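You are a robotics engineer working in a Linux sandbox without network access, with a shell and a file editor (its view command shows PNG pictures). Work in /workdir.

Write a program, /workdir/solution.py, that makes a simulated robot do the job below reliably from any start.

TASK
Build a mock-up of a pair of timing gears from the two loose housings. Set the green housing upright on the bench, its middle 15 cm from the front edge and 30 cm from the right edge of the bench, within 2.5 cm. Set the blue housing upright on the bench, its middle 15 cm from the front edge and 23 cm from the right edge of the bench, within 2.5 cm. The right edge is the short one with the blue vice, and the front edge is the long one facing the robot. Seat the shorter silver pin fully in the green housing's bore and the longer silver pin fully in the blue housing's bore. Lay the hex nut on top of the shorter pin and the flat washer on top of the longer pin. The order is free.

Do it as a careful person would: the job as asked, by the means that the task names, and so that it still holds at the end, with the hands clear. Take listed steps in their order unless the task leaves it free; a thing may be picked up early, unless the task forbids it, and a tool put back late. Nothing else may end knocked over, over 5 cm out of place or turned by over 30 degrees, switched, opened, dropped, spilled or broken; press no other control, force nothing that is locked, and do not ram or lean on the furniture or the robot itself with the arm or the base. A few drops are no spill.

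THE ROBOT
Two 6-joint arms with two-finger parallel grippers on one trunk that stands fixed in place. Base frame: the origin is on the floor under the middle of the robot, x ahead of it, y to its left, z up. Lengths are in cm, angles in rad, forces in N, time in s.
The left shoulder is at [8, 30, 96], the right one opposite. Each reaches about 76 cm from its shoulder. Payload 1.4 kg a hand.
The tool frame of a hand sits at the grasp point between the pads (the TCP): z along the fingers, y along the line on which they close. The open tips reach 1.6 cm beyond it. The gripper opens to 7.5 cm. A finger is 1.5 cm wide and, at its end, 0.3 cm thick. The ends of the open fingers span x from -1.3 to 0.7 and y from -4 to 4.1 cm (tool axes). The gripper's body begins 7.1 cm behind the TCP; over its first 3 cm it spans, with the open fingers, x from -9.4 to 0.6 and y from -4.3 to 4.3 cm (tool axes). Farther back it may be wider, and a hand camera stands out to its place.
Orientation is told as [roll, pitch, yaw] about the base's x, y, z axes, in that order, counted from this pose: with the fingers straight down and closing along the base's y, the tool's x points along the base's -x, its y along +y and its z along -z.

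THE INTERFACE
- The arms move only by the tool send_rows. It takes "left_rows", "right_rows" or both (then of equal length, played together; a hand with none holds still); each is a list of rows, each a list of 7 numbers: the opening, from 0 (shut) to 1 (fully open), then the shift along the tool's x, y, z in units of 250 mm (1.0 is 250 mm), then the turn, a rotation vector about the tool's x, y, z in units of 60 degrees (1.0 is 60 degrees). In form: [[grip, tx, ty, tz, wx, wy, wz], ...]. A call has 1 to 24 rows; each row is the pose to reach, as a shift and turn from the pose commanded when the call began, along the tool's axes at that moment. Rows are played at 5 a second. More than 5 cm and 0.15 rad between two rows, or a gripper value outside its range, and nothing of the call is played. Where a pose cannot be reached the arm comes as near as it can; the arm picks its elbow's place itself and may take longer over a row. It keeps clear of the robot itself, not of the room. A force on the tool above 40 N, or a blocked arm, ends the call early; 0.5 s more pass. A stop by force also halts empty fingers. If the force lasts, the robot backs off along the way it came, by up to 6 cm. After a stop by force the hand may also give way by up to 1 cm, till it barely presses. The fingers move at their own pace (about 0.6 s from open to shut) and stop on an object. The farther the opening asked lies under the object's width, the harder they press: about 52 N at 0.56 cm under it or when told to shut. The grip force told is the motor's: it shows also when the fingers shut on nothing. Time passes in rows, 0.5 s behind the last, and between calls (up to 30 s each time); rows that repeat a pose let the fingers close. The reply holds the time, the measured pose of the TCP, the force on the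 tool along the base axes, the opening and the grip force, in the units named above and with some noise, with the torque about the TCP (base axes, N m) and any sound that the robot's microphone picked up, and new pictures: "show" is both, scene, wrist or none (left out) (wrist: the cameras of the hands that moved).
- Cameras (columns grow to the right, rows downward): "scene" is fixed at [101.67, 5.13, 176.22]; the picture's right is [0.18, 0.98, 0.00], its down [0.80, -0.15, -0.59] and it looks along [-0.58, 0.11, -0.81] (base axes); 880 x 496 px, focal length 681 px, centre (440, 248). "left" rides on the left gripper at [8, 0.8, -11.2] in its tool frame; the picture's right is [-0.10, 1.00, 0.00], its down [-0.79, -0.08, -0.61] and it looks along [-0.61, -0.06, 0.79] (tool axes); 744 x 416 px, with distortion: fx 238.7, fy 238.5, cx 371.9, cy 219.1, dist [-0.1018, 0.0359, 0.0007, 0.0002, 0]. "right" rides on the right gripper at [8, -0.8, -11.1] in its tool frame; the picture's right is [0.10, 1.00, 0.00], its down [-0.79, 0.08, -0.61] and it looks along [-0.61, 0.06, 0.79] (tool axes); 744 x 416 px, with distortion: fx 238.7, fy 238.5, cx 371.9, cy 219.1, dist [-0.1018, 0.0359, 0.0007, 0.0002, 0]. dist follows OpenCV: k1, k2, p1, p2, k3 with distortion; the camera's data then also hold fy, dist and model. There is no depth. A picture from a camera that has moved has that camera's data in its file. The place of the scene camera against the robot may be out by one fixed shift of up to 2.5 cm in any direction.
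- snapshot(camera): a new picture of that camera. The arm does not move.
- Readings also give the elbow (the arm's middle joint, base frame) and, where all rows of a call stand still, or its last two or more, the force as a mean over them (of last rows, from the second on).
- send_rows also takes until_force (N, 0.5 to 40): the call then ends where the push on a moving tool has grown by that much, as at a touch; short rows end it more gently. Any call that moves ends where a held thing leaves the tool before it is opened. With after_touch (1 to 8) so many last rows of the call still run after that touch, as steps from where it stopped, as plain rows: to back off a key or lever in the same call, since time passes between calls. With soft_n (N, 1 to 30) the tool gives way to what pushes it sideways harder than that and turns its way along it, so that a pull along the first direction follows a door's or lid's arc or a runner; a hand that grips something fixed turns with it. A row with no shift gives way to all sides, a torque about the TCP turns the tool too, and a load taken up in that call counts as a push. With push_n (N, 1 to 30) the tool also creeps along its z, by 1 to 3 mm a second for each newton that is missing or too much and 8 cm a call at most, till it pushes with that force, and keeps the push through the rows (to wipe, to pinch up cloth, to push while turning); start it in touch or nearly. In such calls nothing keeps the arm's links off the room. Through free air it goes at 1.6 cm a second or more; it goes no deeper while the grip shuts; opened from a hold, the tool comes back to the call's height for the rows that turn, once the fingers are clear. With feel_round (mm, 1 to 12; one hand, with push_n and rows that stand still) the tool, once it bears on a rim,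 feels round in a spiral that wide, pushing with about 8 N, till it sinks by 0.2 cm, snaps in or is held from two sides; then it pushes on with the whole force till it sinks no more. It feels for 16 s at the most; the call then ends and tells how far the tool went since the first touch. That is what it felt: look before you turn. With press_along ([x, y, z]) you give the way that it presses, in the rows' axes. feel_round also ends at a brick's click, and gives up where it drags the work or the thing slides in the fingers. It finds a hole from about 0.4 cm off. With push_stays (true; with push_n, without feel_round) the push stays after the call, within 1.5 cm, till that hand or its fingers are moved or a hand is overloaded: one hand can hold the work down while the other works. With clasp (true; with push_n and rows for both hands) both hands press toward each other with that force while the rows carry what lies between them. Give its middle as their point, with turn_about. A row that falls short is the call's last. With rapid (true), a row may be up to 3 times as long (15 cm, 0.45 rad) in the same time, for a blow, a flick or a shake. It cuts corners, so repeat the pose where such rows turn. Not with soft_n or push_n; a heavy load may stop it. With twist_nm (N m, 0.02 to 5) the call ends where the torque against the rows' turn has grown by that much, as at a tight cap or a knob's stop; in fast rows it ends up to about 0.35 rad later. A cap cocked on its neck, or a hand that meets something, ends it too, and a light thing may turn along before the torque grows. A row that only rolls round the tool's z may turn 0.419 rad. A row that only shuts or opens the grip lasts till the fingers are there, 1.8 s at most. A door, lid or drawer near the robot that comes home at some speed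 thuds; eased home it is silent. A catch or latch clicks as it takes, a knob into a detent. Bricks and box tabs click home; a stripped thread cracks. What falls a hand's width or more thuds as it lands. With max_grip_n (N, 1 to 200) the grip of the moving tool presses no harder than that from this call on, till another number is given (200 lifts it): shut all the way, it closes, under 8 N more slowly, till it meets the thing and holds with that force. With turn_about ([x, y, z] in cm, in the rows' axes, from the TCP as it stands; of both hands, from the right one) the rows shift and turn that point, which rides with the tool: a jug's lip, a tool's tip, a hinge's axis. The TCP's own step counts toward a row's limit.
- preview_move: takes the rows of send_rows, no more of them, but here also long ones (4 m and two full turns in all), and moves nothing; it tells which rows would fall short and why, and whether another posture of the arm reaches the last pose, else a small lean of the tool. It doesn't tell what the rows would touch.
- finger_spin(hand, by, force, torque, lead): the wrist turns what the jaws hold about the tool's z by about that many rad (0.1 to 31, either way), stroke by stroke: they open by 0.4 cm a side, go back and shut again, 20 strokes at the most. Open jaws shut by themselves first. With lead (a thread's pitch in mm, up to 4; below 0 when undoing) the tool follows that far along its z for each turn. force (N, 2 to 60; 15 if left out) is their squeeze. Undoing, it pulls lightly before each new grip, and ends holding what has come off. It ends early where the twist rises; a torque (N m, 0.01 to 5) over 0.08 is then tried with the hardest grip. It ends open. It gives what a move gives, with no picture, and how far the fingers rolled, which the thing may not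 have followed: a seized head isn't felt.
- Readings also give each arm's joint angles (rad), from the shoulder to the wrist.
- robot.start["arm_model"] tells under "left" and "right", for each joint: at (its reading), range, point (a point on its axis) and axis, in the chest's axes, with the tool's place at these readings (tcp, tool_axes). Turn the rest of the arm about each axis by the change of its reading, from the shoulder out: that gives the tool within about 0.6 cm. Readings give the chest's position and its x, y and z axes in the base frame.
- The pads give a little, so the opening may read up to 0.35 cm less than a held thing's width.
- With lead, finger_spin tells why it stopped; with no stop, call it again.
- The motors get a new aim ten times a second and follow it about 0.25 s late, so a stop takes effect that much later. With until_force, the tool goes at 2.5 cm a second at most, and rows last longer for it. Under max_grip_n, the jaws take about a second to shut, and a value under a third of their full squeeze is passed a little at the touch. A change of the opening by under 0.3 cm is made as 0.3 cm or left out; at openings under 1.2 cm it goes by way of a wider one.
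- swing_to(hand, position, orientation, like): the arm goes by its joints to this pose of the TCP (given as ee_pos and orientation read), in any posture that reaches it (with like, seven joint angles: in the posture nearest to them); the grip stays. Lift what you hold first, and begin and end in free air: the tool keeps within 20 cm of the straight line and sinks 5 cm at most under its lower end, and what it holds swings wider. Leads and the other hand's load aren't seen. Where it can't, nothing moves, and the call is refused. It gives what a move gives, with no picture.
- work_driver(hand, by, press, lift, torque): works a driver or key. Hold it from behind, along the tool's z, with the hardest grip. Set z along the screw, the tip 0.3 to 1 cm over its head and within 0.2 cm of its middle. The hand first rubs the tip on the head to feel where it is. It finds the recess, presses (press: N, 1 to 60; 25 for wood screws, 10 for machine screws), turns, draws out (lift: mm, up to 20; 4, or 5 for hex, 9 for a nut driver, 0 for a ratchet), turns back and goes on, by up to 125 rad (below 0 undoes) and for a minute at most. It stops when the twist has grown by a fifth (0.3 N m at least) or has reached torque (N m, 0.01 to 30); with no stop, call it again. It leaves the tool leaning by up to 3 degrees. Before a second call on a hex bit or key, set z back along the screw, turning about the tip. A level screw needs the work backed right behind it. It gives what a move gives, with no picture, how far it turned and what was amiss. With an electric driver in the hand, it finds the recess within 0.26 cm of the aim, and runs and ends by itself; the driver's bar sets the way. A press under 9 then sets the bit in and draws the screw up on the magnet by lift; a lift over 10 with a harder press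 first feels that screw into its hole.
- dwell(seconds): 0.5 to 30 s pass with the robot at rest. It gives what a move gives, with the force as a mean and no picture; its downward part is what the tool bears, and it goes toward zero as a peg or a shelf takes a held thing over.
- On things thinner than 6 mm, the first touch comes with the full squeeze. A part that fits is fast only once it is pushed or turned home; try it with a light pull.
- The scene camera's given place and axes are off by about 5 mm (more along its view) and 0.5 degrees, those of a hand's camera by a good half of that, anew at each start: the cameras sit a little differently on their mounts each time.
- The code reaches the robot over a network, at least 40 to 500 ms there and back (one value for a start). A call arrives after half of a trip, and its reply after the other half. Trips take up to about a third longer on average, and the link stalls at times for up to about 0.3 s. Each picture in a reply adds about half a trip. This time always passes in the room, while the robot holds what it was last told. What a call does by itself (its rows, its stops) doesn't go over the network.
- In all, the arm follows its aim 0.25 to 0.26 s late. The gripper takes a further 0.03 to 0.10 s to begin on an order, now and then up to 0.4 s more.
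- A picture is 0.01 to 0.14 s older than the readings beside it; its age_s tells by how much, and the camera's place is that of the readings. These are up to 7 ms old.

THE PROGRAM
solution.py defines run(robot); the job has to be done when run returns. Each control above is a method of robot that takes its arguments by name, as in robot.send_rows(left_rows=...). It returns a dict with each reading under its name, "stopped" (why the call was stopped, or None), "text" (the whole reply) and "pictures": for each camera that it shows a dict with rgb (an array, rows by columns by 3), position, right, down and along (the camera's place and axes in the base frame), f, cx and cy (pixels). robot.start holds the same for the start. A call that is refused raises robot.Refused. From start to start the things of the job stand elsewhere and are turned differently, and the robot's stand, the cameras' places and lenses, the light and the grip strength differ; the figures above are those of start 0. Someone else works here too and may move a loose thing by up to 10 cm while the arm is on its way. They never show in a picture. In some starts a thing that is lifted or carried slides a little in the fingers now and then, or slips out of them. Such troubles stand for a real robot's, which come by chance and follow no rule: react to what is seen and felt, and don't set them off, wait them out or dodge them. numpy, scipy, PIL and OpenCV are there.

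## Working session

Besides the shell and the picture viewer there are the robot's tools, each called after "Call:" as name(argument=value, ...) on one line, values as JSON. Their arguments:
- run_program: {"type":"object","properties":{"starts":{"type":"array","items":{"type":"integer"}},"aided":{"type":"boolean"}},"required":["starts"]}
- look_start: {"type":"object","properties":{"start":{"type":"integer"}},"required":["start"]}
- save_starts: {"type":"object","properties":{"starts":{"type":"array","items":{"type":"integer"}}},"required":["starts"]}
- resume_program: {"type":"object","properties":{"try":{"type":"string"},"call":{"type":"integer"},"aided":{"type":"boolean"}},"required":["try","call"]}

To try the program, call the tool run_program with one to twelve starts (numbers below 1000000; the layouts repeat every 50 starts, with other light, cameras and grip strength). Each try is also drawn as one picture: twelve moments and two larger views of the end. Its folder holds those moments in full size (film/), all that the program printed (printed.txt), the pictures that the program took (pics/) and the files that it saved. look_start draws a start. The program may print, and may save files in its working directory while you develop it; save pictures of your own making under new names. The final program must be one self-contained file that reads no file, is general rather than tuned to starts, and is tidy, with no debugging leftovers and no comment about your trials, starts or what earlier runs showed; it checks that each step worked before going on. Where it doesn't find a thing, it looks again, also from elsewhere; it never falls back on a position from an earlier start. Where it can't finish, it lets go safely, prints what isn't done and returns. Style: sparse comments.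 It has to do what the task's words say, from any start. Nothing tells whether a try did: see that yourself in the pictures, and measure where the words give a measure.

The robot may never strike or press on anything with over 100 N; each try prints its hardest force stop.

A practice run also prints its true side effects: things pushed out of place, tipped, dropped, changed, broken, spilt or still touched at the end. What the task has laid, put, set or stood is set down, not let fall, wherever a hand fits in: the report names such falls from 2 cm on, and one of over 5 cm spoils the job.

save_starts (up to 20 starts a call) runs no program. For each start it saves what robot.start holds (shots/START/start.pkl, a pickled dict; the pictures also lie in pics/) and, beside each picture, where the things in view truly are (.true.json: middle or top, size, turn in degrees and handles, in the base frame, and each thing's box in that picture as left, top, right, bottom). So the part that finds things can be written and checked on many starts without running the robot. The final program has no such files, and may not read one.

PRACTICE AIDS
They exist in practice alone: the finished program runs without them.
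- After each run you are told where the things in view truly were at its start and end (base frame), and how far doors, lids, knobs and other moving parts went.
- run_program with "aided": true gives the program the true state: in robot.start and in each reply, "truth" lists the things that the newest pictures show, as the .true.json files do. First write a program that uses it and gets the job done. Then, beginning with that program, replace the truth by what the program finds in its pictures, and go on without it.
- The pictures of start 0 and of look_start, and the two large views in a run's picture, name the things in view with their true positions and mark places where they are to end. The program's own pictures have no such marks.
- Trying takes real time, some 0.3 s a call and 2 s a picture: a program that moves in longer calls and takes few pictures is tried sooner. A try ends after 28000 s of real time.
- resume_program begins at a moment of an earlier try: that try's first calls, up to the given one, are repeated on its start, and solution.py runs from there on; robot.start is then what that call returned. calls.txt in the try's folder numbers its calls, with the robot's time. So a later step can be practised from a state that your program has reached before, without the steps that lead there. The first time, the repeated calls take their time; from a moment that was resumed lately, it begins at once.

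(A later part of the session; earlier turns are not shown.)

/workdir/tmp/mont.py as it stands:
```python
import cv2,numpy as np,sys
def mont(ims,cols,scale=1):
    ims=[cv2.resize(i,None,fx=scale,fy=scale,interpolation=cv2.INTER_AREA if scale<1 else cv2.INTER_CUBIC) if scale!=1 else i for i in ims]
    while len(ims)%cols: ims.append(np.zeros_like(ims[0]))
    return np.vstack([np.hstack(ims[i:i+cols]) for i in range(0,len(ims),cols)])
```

View /workdir/tmp/m1.png

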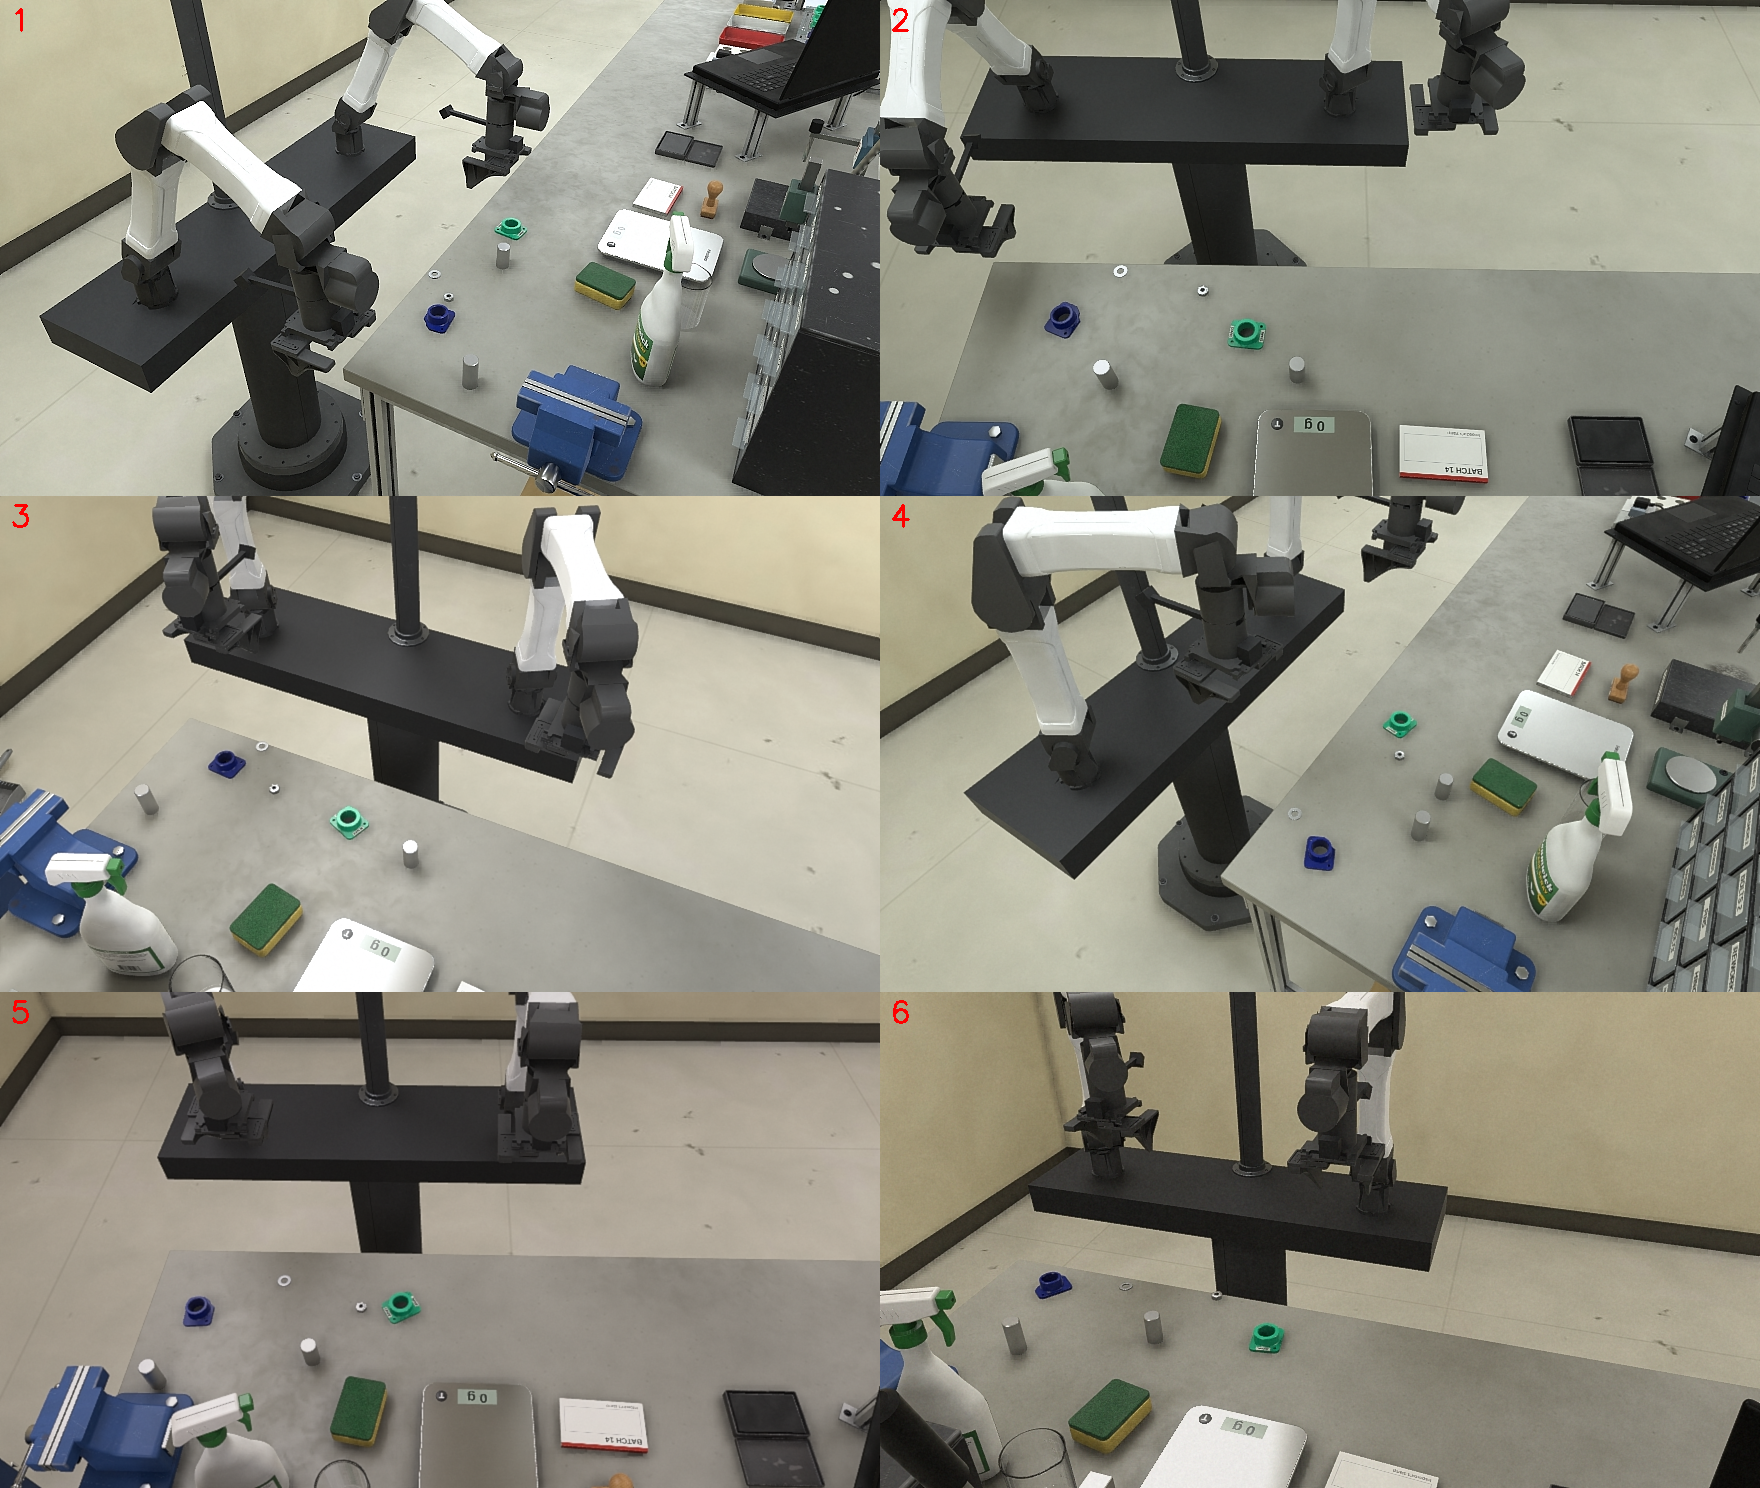

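View /workdir/tmp/m7.png

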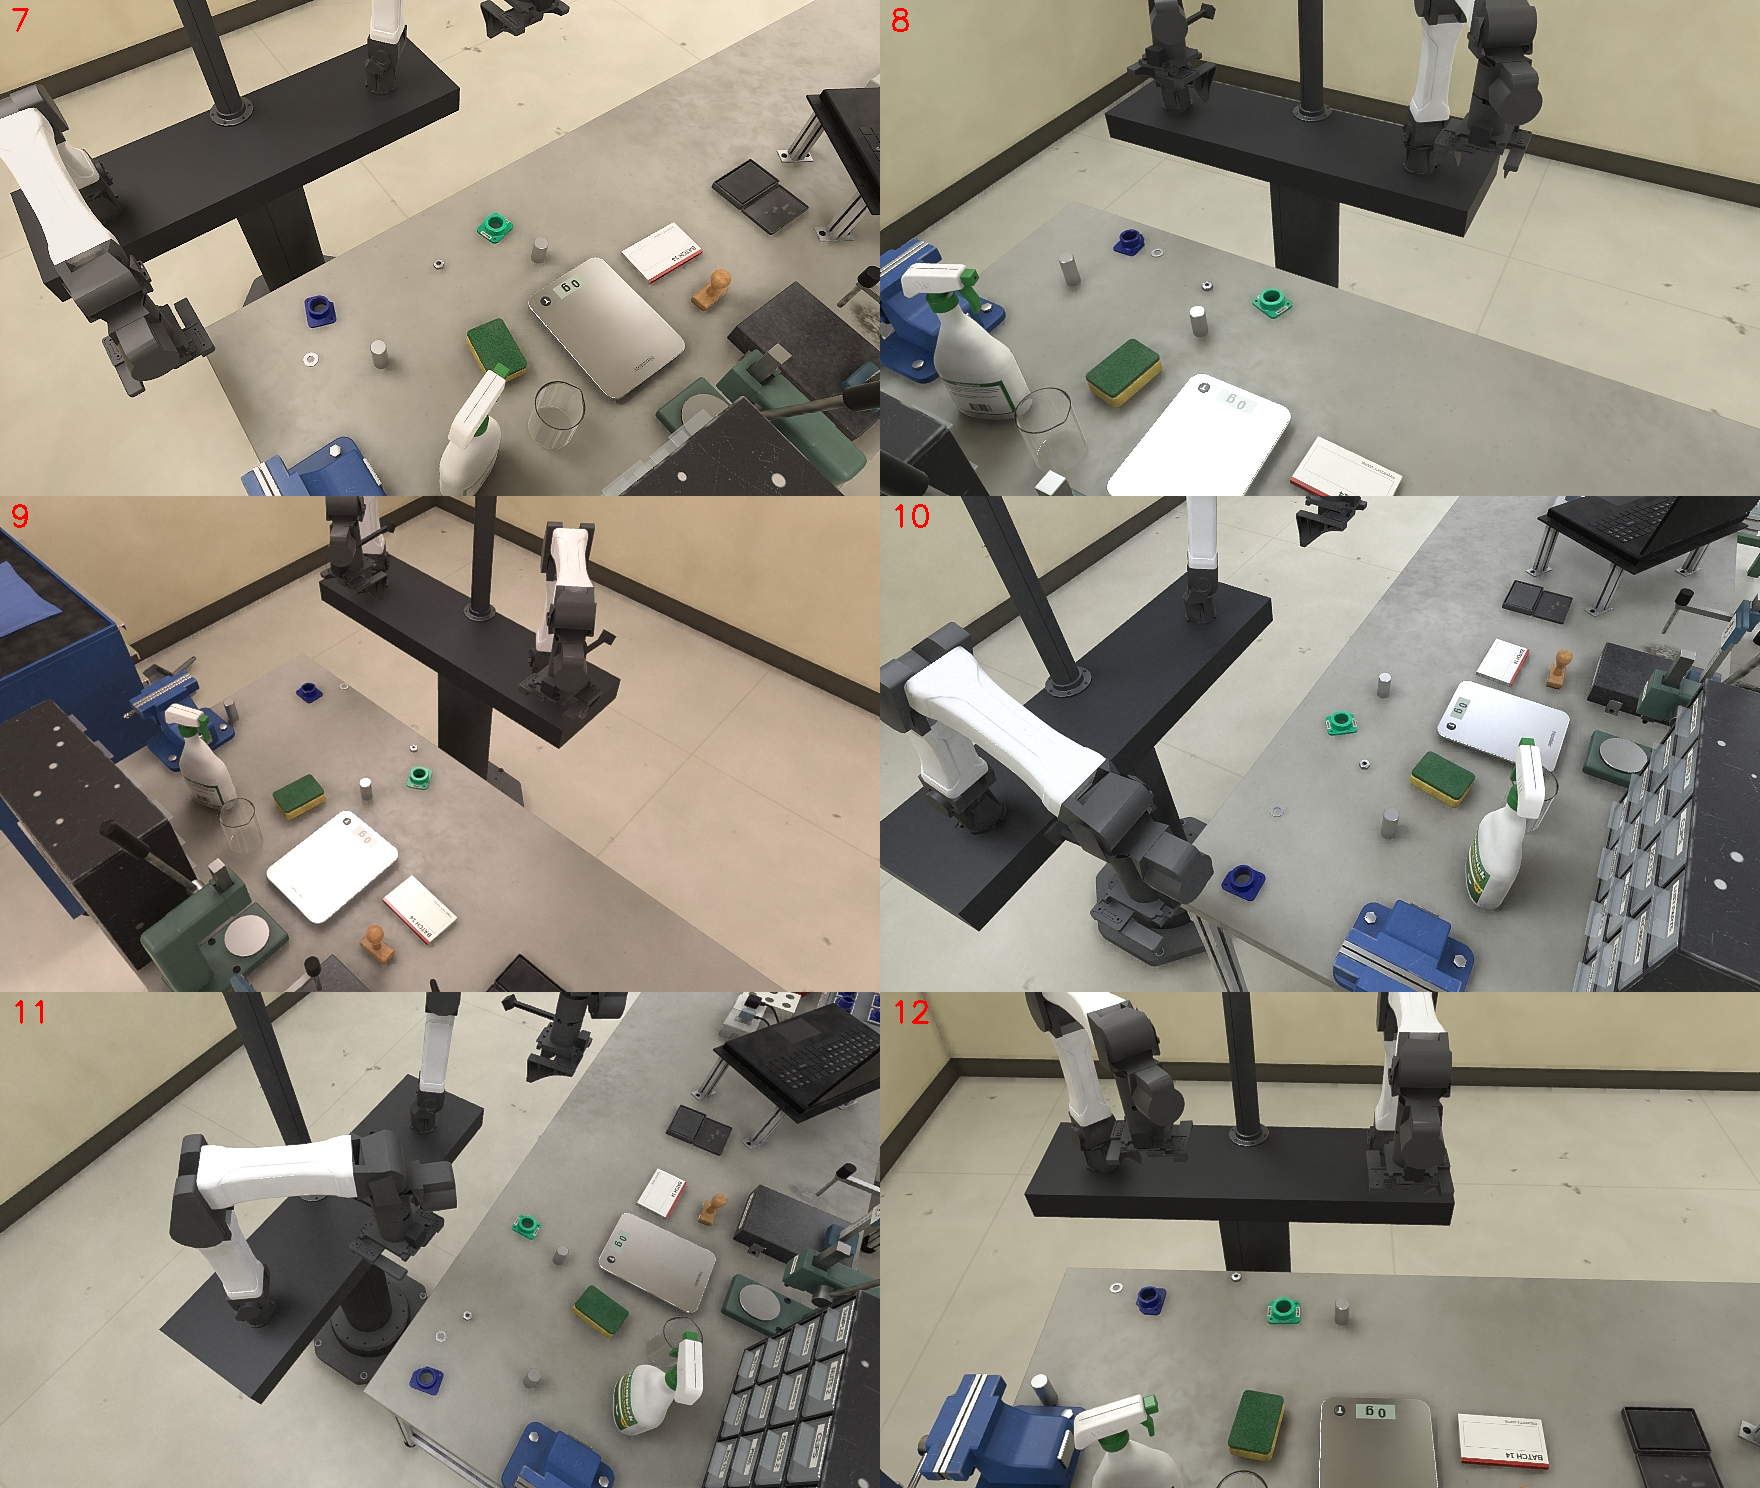

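View /workdir/tmp/m13.png

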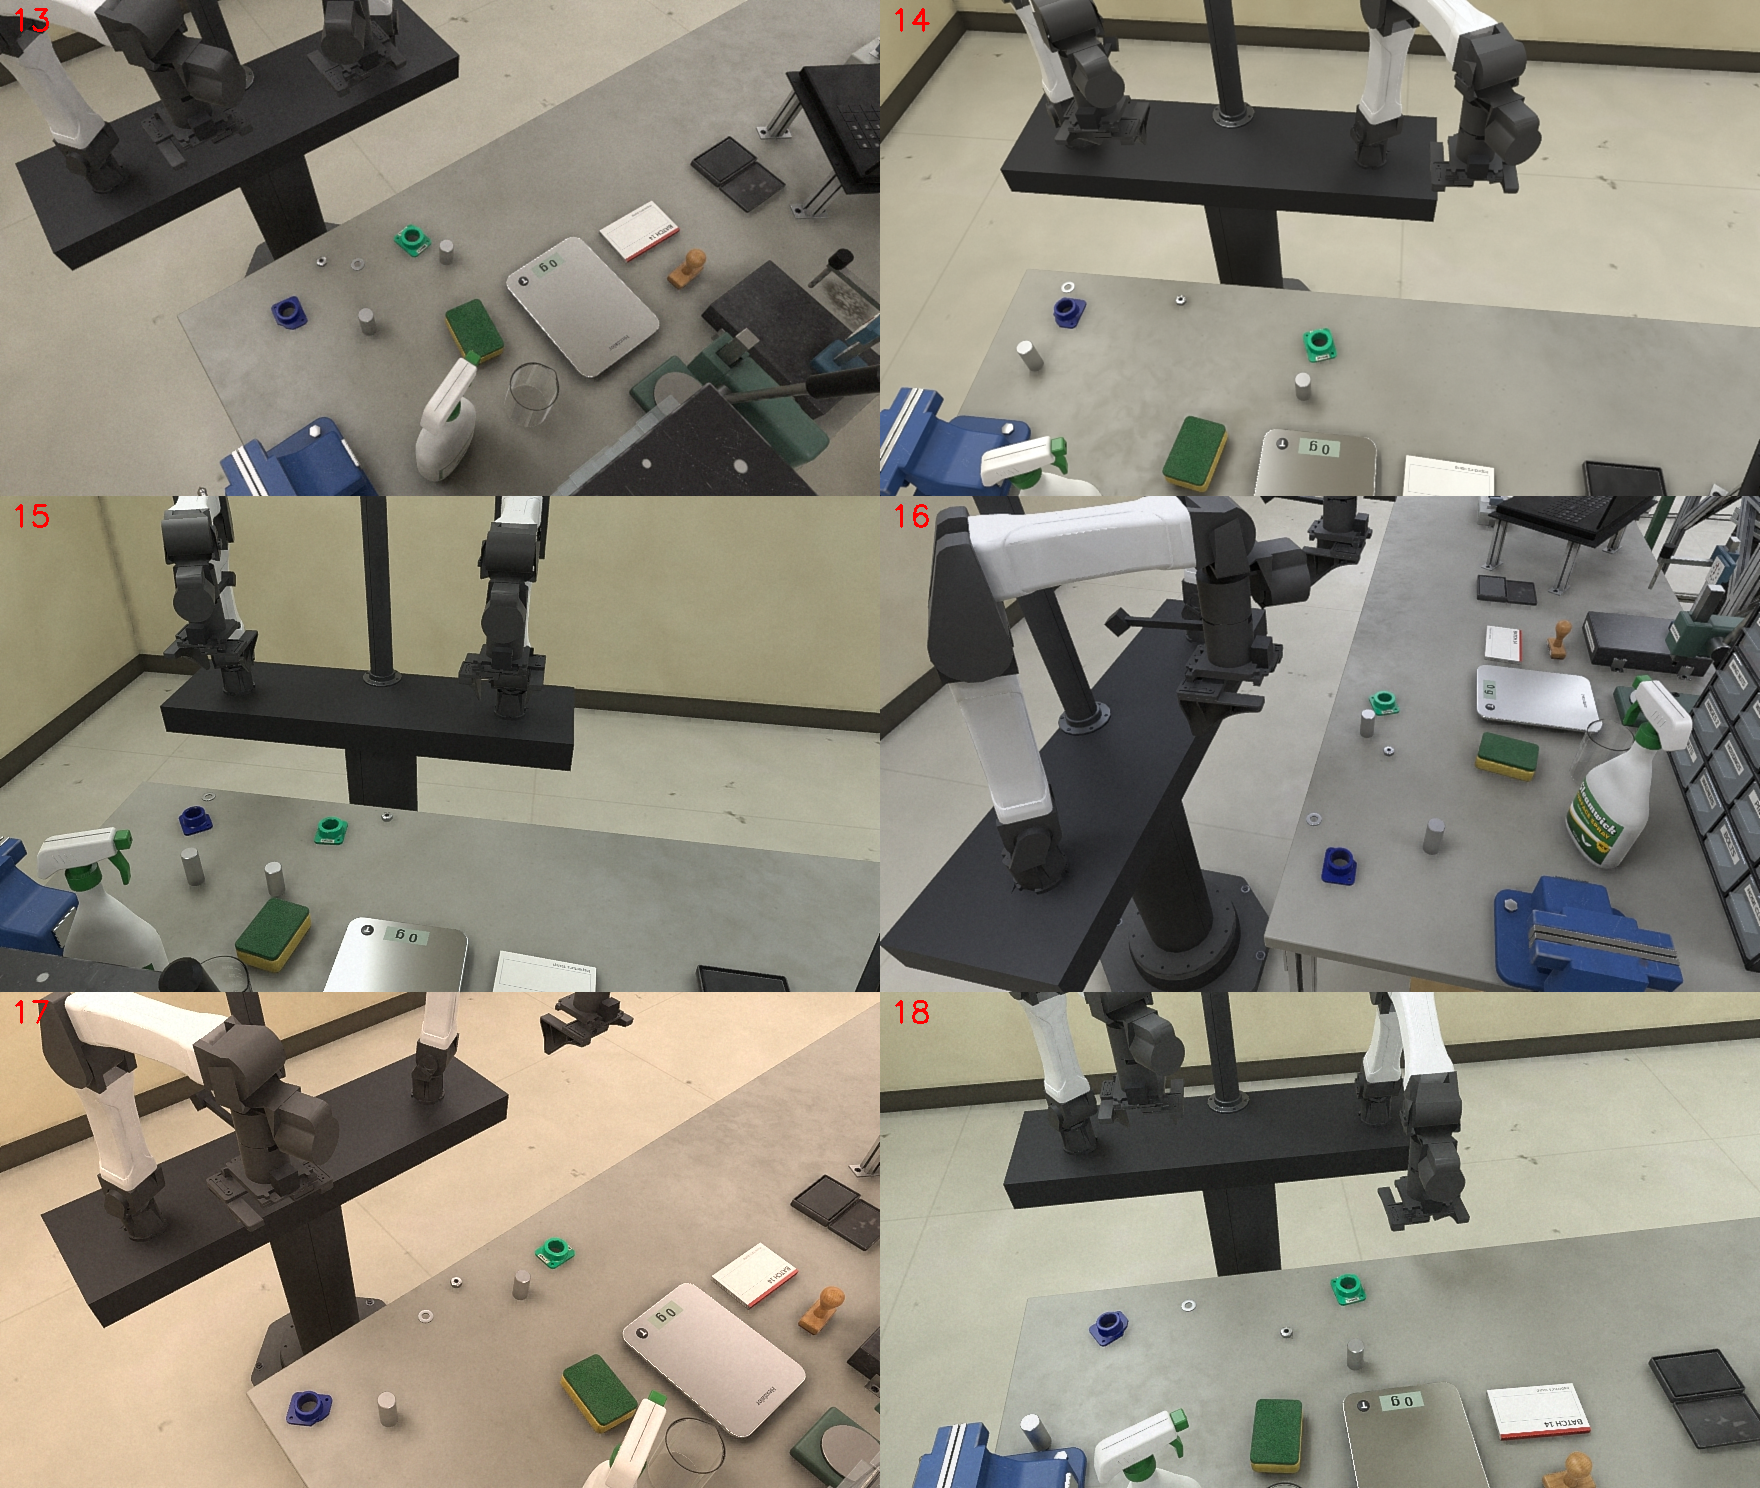

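```bash
cd /workdir; cat > tmp/kin.py <<'E'
import numpy as np, pickle
from scipy.spatial.transform import Rotation as Rot
from scipy.optimize import least_squares
R0=np.diag([-1.,1,-1])
def rv(v): return Rot.from_rotvec(v).as_matrix()
class Model:
    def __init__(s,start,hand):
        m=start['arm_model'][hand]
        s.idx=[0,1,3,4,5,6]
        s.at=np.array(m['at'])[s.idx]; s.rng=np.array(m['range'])[s.idx]
        s.pt=np.array(m['point'])[s.idx]+[0,0,96]; s.ax=np.array(m['axis'])[s.idx]
        s.ax/=np.linalg.norm(s.ax,axis=1)[:,None]
        s.tcp=np.array(m['tcp'])+[0,0,96]; s.R=Rot.from_matrix(np.array(m['tool_axes']).T).as_matrix()
    def fk(s,q):
        p=s.tcp.copy();R=s.R.copy()
        for i in range(5,-1,-1):
            M=rv(s.ax[i]*(q[i]-s.at[i])); p=s.pt[i]+M@(p-s.pt[i]); R=M@R
        return p,R
    def ik(s,p,R,q0):
        def f(q):
            a,b=s.fk(q); return np.r_[a-p,10*Rot.from_matrix(b@R.T).as_rotvec()]
        r=least_squares(f,np.clip(q0,s.rng[:,0]+1e-3,s.rng[:,1]-1e-3),bounds=(s.rng[:,0],s.rng[:,1]))
        return r.x,np.linalg.norm(r.fun)
def pose(yaw,tilt): return rv([0,0,yaw])@rv([0,-tilt,0])@R0
E
python3 -c "
import sys;sys.path.insert(0,'tmp')
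from kin import *
st=pickle.load(open('shots/1/start.pkl','rb'))
print(st['arm_model'])
m=Model(st,'right')
for z in (84,88,95,105):
  for t in (0,10,20,30,35,40,45,50):
    ok=[]
    for r in np.arange(14,75,1.):
        q,e=m.ik(np.array([6+r,-30,z]),pose(0,np.radians(t)),np.array([0,.5,1.5,.8,1.57,0]))
        if e<.05: ok.append(r)
    print(z,t,(min(ok),max(ok)) if ok else None)
"
python3 -c "
import sys;sys.path.insert(0,'tmp')
from mont import *
cv2.imwrite('tmp/a.png',mont([cv2.imread(f'shots/{s}/pics/000_{c}.png') for s,c in ((1,'left'),(2,'right'),(3,'right'),(7,'right'))],2))"
```

```text
{'left': {'at': [0.00349, 0.46321, 0.0, 1.61984, 1.05453, 1.56748, -0.00349], 'range': [[-2.58309, 3.01942], [-1.53589, 2.05949], [0.0, 0.0], [0.03491, 3.05433], [-1.53589, 1.53589], [0.03491, 3.10669], [-2.05949, 2.05949]], 'point': [[6.0, 30.0, -4.09], [8.0, 29.99, 0.0], [8.0, 29.99, 0.0], [19.8, 29.95, 23.62], [44.09, 29.86, 16.84], [48.07, 29.85, 9.45], [44.13, 29.85, 5.91]], 'axis': [[0.0, 0.0, -1.0], [0.0035, 1.0, 0.0], [0.0, 0.0, 0.0], [0.0035, 1.0, 0.0], [0.0035, 1.0, 0.0], [1.0, -0.0035, 0.0038], [-0.0038, 0.0033, 1.0]], 'slides': [False, False, False, False, False, False, False], 'tcp': [39.78, 29.84, -7.21], 'tool_axes': [[-1.0, 0.007, -0.0039], [0.007, 1.0, -0.0033], [0.0038, -0.0033, -1.0]]}, 'right': {'at': [-0.00524, 0.46688, 0.0, 1.6256, 1.05732, 1.57865, -0.00541], 'range': [[-2.58309, 3.01942], [-1.53589, 2.05949], [0.0, 0.0], [0.03491, 3.05433], [-1.53589, 1.53589], [0.03491, 3.10669], [-2.05949, 2.05949]], 'point': [[6.0, -30.0, -4.09], [8.0, -30.01, 0.0], [8.0, -30.01, 0.0], [19.88, -30.07, 23.57], [44.11, -30.2, 16.57], [48.0, -30.22, 9.13], [44.02, -30.23, 5.64]], 'axis': [[0.0, 0.0, 1.0], [0.0052, 1.0, 0.0], [0.0, 0.0, 0.0], [0.0052, 1.0, 0.0], [0.0052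, 1.0, 0.0], [-1.0, 0.0052, 0.0083], [-0.0083, -0.0078, -0.9999]], 'slides': [False, False, False, False, False, False, False], 'tcp': [39.51, -30.33, -7.43], 'tool_axes': [[-1.0, -0.0001, 0.0083], [-0.0002, 1.0, -0.0078], [-0.0083, -0.0078, -0.9999]]}}
84 0 (np.float64(14.0), np.float64(47.0))
84 10 (np.float64(14.0), np.float64(52.0))
84 20 (np.float64(14.0), np.float64(56.0))
84 30 (np.float64(14.0), np.float64(60.0))
84 35 (np.float64(14.0), np.float64(62.0))
84 40 (np.float64(14.0), np.float64(64.0))
84 45 (np.float64(19.0), np.float64(66.0))
84 50 (np.float64(23.0), np.float64(68.0))
88 0 (np.float64(14.0), np.float64(46.0))
88 10 (np.float64(14.0), np.float64(50.0))
88 20 (np.float64(14.0), np.float64(55.0))
88 30 (np.float64(14.0), np.float64(59.0))
88 35 (np.float64(14.0), np.float64(61.0))
88 40 (np.float64(14.0), np.float64(64.0))
88 45 (np.float64(14.0), np.float64(66.0))
88 50 (np.float64(15.0), np.float64(68.0))
95 0 (np.float64(14.0), np.float64(41.0))
95 10 (np.float64(14.0), np.float64(47.0))
95 20 (np.float64(14.0), np.float64(52.0))
95 30 (np.float64(14.0), np.float64(57.0))
95 35 (np.float64(14.0), np.float64(59.0))
95 40 (np.float64(14.0), np.float64(61.0))
95 45 (np.float64(14.0), np.float64(63.0))
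95 50 (np.float64(14.0), np.float64(66.0))
105 0 None
105 10 (np.float64(15.0), np.float64(36.0))
105 20 (np.float64(14.0), np.float64(45.0))
105 30 (np.float64(14.0), np.float64(50.0))
105 35 (np.float64(14.0), np.float64(53.0))
105 40 (np.float64(14.0), np.float64(56.0))
105 45 (np.float64(14.0), np.float64(58.0))
105 50 (np.float64(14.0), np.float64(61.0))
```

View /workdir/tmp/a.png

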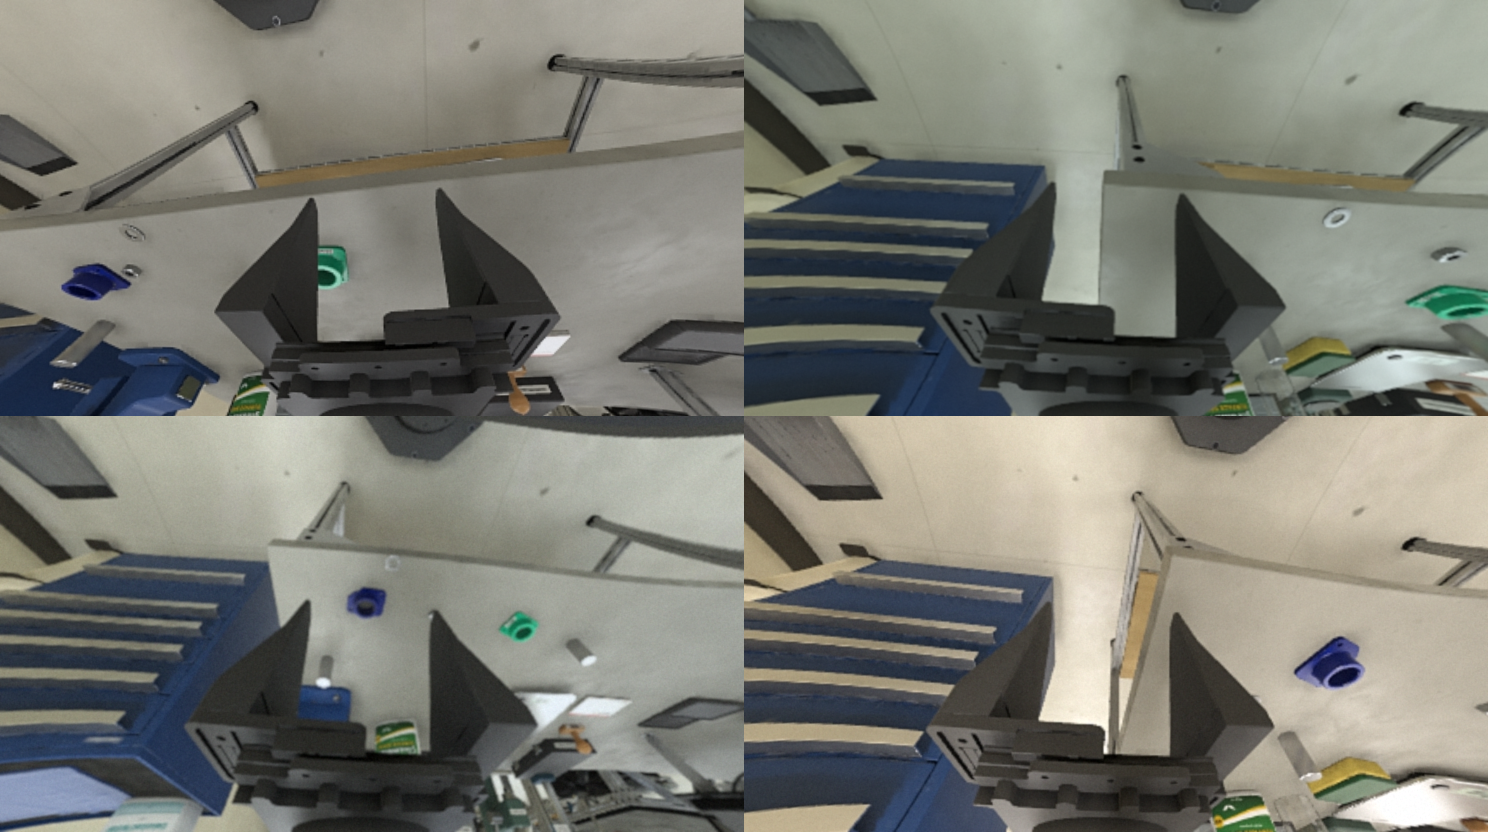

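```bash
cd /workdir; cat > tmp/base.py <<'E'
import numpy as np, pickle, time
from scipy.spatial.transform import Rotation as Rot
R0=np.diag([-1.,1,-1])
def rv(v): return Rot.from_rotvec(v).as_matrix()
def vec(R): return Rot.from_matrix(R).as_rotvec()
def ori(e): return Rot.from_euler('xyz',e).as_matrix()@R0
def pose(yaw,tilt): return rv([0,0,np.radians(yaw)])@rv([0,-np.radians(tilt),0])@R0
LOG=[]
class Arm:
    def __init__(s,robot,hand):
        s.r=robot;s.h=hand;s.last=robot.start;s.g=1.
        s.cp,s.cR=s.read()
    def read(s): return np.array(s.last[s.h+'_ee_pos']),ori(s.last[s.h+'_orientation'])
    def go(s,p,R=None,g=None,step=3.,n=None,hold=1,tag='',**kw):
        p=np.array(p,float)
        if R is None:R=s.cR
        if g is not None:s.g=g
        d=s.cR.T@(p-s.cp);w=vec(s.cR.T@R)
        if n is None:n=max(1,int(np.ceil(max(np.linalg.norm(d)/step,np.linalg.norm(w)/.12))))
        rows=[[s.g,*(d*min(k,n)/n/25),*(w*min(k,n)/n/(np.pi/3))] for k in range(1,n+1+hold)]
        s.last=s.r.send_rows(**{s.h+'_rows':[[float(x) for x in r] for r in rows]},**kw)
        s.cp,s.cR=p,R
        LOG.append(dict(hand=s.h,cp=p,cR=R,rep=s.last,tag=tag))
        rp,rR=s.read()
        print(tag,'cmd',p.round(2),'err',(rp-p).round(2),np.degrees(vec(rR@R.T)).round(2),'F',s.last[s.h+'_contact_force'],'op',s.last[s.h+'_opening'],s.last[s.h+'_grasp_force'],s.last['stopped'],s.last['time'])
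        return s.last
def save(): pickle.dump(LOG,open('log.pkl','wb'))
def truth(rep):
    return {t['name']:t for t in rep['truth']} if isinstance(rep['truth'],list) else rep['truth']
E
cat tmp/base.py > solution.py; cat >> solution.py <<'E'
def run(robot):
    print(type(robot.start['truth']), str(robot.start['truth'])[:600])
    print([a for a in dir(robot) if not a.startswith('_')])
    a=Arm(robot,'right')
    r=robot.preview_move(right_rows=[[1,-2.,0,0,0,0,0]])
    print(r)
    a.go(a.cp,tag='still')
    print(a.last['text'])
    a.go([36,-14,98],pose(10,15),show='wrist',tag='v')
    print({k:(v if k not in('pictures','text','truth') else '') for k,v in a.last.items()})
    print(str(a.last['truth'])[:1500])
    a.go([46,-14,96],pose(15,15),show='wrist',tag='v')
    a.go([50,-4,95],pose(30,25),show='wrist',tag='v')
    a.go([42,-21,94],pose(10,0),show='wrist',tag='v')
    a.go([42,-21,94],pose(10,30),show='wrist',tag='v')
    a.go([38,-21,92],pose(0,30),show='wrist',tag='v')
    a.go([42,-21,92],pose(-40,20),show='wrist',tag='v')
    a.go([42,-16,92],pose(60,20),show='wrist',tag='v')
    a.go([55,-4,93],pose(28,35),show='wrist',tag='v')
    a.go([47,-8,90],pose(28,25),show='wrist',tag='v')
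    p=a.cp.copy()
    for ax in range(3):
        for d in (.1,.2,.3,.4,.6,.8,1,.9,.8,.7,.6,.4,.2,0):
            e=np.zeros(3);e[ax]=d
            a.go(p+e,hold=0,tag='s')
    save()
E
```

```text
(no output)
```

Call:
run_program(starts=[0], aided=true)

```text
start 0: the program ran to its end; ended at 59 s after 54 calls; force stops 0; side effects: none; picture: runs/002_start0/film.png
truly, at the start (base frame, cm): spare bearing housing middle [44.5, 16.9, 83.0], turned -152.0 degrees; right bench top top [46.0, 29.0, 82.0], turned -90.0 degrees; chipped bearing housing middle [42.0, -21.0, 83.1], turned -90.0 degrees; short aluminium pin middle [55.3, 11.0, 84.4], turned -156.0 degrees; bore top [44.5, 16.9, 82.0], turned -132.0 degrees; aluminium pin middle [44.2, -27.0, 84.8], turned 174.0 degrees; bore top [42.0, -21.0, 82.0], turned -102.0 degrees; nut middle [37.9, -6.0, 82.4], turned -122.0 degrees; washer middle [40.3, -2.4, 82.1], turned 95.0 degrees; parts scale tare button middle [61.4, 20.5, 83.9], slid to -0.0 (shut 0.0, open 0.2); pad of batch cards middle [65.0, 45.0, 82.4], turned -93.0 degrees; parts scale middle [70.0, 26.0, 82.9], turned -90.0 degrees; sponge middle [64.0, 8.0, 83.6]
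truly, at the end (base frame, cm): spare bearing housing middle [44.5, 16.9, 83.0], turned -152.0 degrees; right bench top top [46.0, 29.0, 82.0], turned -90.0 degrees; chipped bearing housing middle [42.0, -21.0, 83.1], turned -90.0 degrees; short aluminium pin middle [55.3, 11.0, 84.4], turned -156.0 degrees; bore top [44.5, 16.9, 82.0], turned -132.0 degrees; aluminium pin middle [44.2, -27.0, 84.8], turned 174.0 degrees; bore top [42.0, -21.0, 82.0], turned -102.0 degrees; nut middle [37.9, -6.0, 82.4], turned -122.0 degrees; washer middle [40.3, -2.4, 82.1], turned 95.0 degrees; sponge middle [64.0, 8.0, 83.6]; spray bottle middle [76.0, -6.0, 95.5], turned -70.0 degrees; vice jaw middle [70.0, -28.7, 88.4], slid to 0.0 (shut 0.0, open 8.0); spray bottle trigger middle [74.7, -2.6, 104.5], turned to -0.0 degrees (shut 0.0, open 20.0); parts scale tare button middle [61.4, 20.5, 83.9], slid to -0.0 (shut 0.0, open 0.2); lab beaker middle [78.0, 8.0, 86.7], turned -90.0 degrees; vice screw bar middle [70.0, -37.5, 86.6], turned to 0.0 degrees (shut 0.0, open 200.0)
truly, parts that move: parts scale tare button slides from 0 (shut) to 2 (open) mm: -0 at the start, -0 to -0 on the way, -0 at the end; vice jaw slides from 0 (shut) to 80 (open) mm: 0 at the start, 0 to 0 on the way, 0 at the end; spray bottle trigger turns from 0 (shut) to 20 (open) degrees: -0 at the start, -0 to -0 on the way, -0 at the end; vice screw bar turns from 0 (shut) to 200 (open) degrees: 0 at the start, 0 to 0 on the way, 0 at the end
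-0.29  0.77  0.24] F [0.7, -0.4, -1.4] op 7.5 0.1 None 39.0
s cmd [47.  -7.2 90. ] err [-0.28 -0.24 -0.55] [-0.29  0.77  0.24] F [-1.4, -1.8, -1.3] op 7.5 0.0 None 39.8
s cmd [47. -7. 90.] err [-0.08 -0.11 -0.14] [0.   0.22 0.24] F [-1.7, -1.1, -1.8] op 7.5 0.0 None 40.7
s cmd [47.  -7.1 90. ] err [-0.07 -0.02 -0.12] [0.03 0.17 0.24] F [1.1, 0.9, -0.6] op 7.5 0.0 None 41.6
s cmd [47.  -7.2 90. ] err [-0.06  0.04 -0.13] [0.03 0.17 0.24] F [1.0, -0.1, -1.1] op 7.5 0.2 None 42.4
s cmd [47.  -7.3 90. ] err [-0.02  0.08 -0.14] [0.03 0.17 0.12] F [-0.5, 0.5, 0.0] op 7.5 0.1 None 43.3
s cmd [47.  -7.4 90. ] err [ 0.01  0.15 -0.15] [0.12 0.22 0.17] F [-0.2, 0.8, 0.7] op 7.5 0.2 None 44.2
s cmd [47.  -7.6 90. ] err [-0.13  0.16 -0.37] [-0.04  0.52  0.11] F [2.6, 2.9, 0.9] op 7.5 0.1 None 45.0
s cmd [47.  -7.8 90. ] err [-0.02  0.19 -0.39] [-0.13  0.47 -0.16] F [3.8, 1.7, 0.1] op 7.5 0.1 None 45.9
s cmd [47. -8. 90.] err [-0.05  0.19 -0.48] [-0.21  0.62 -0.16] F [3.7, 2.4, 0.6] op 7.5 0.2 None 46.8
s cmd [47.  -8.  90.1] err [-0.07  0.07 -0.58] [-0.3   0.57 -0.21] F [0.4, 0.8, -0.1] op 7.5 0.1 None 47.7
s cmd [47.  -8.  90.2] err [-0.06  0.04 -0.67] [-0.3   0.57 -0.21] F [3.9, 2.1, -0.1] op 7.5 0.1 None 48.5
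s cmd [47.  -8.  90.3] err [-0.06  0.04 -0.76] [-0.3   0.57 -0.21] F [2.1, 1.4, -0.2] op 7.5 0.1 None 49.4
s cmd [47.  -8.  90.4] err [-0.09  0.03 -0.86] [-0.38  0.73 -0.21] F [1.7, 0.5, -0.9] op 7.5 0.0 None 50.3
s cmd [47.  -8.  90.6] err [-0.17 -0.06 -1.01] [-0.52  0.98 -0.21] F [0.0, -0.1, -2.2] op 7.5 0.0 None 51.1
s cmd [47.  -8.  90.8] err [-0.16 -0.06 -1.  ] [-0.47  0.88 -0.15] F [-5.0, -2.2, -3.5] op 7.5 0.2 None 52.0
s cmd [47. -8. 91.] err [-0.16 -0.01 -1.  ] [-0.47  0.88 -0.15] F [-2.8, -1.7, -3.3] op 7.5 0.1 None 52.9
s cmd [47.  -8.  90.9] err [-0.16 -0.01 -0.89] [-0.41  0.78 -0.21] F [-0.8, 1.1, -2.9] op 7.5 0.0 None 53.8
s cmd [47.  -8.  90.8] err [-0.15 -0.01 -0.78] [-0.41  0.78 -0.21] F [0.6, -0.1, -1.0] op 7.5 0.0 None 54.6
s cmd [47.  -8.  90.7] err [-0.15 -0.01 -0.67] [-0.41  0.78 -0.21] F [1.0, -0.1, -1.7] op 7.5 0.1 None 55.5
s cmd [47.  -8.  90.6] err [-0.12  0.01 -0.57] [-0.38  0.73 -0.21] F [2.1, 1.1, 0.2] op 7.5 0.0 None 56.4
s cmd [47.  -8.  90.4] err [-0.07  0.01 -0.47] [-0.33  0.62 -0.21] F [2.1, 1.6, 0.3] op 7.5 0.1 None 57.2
s cmd [47.  -8.  90.2] err [-0.03  0.02 -0.33] [-0.22  0.42 -0.21] F [3.6, 1.7, 0.4] op 7.5 0.1 None 58.1
s cmd [47. -8. 90.] err [ 0.02  0.05 -0.16] [-0.17  0.32 -0.21] F [3.6, 2.1, 1.7] op 7.5 0.0 None 59.0
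```

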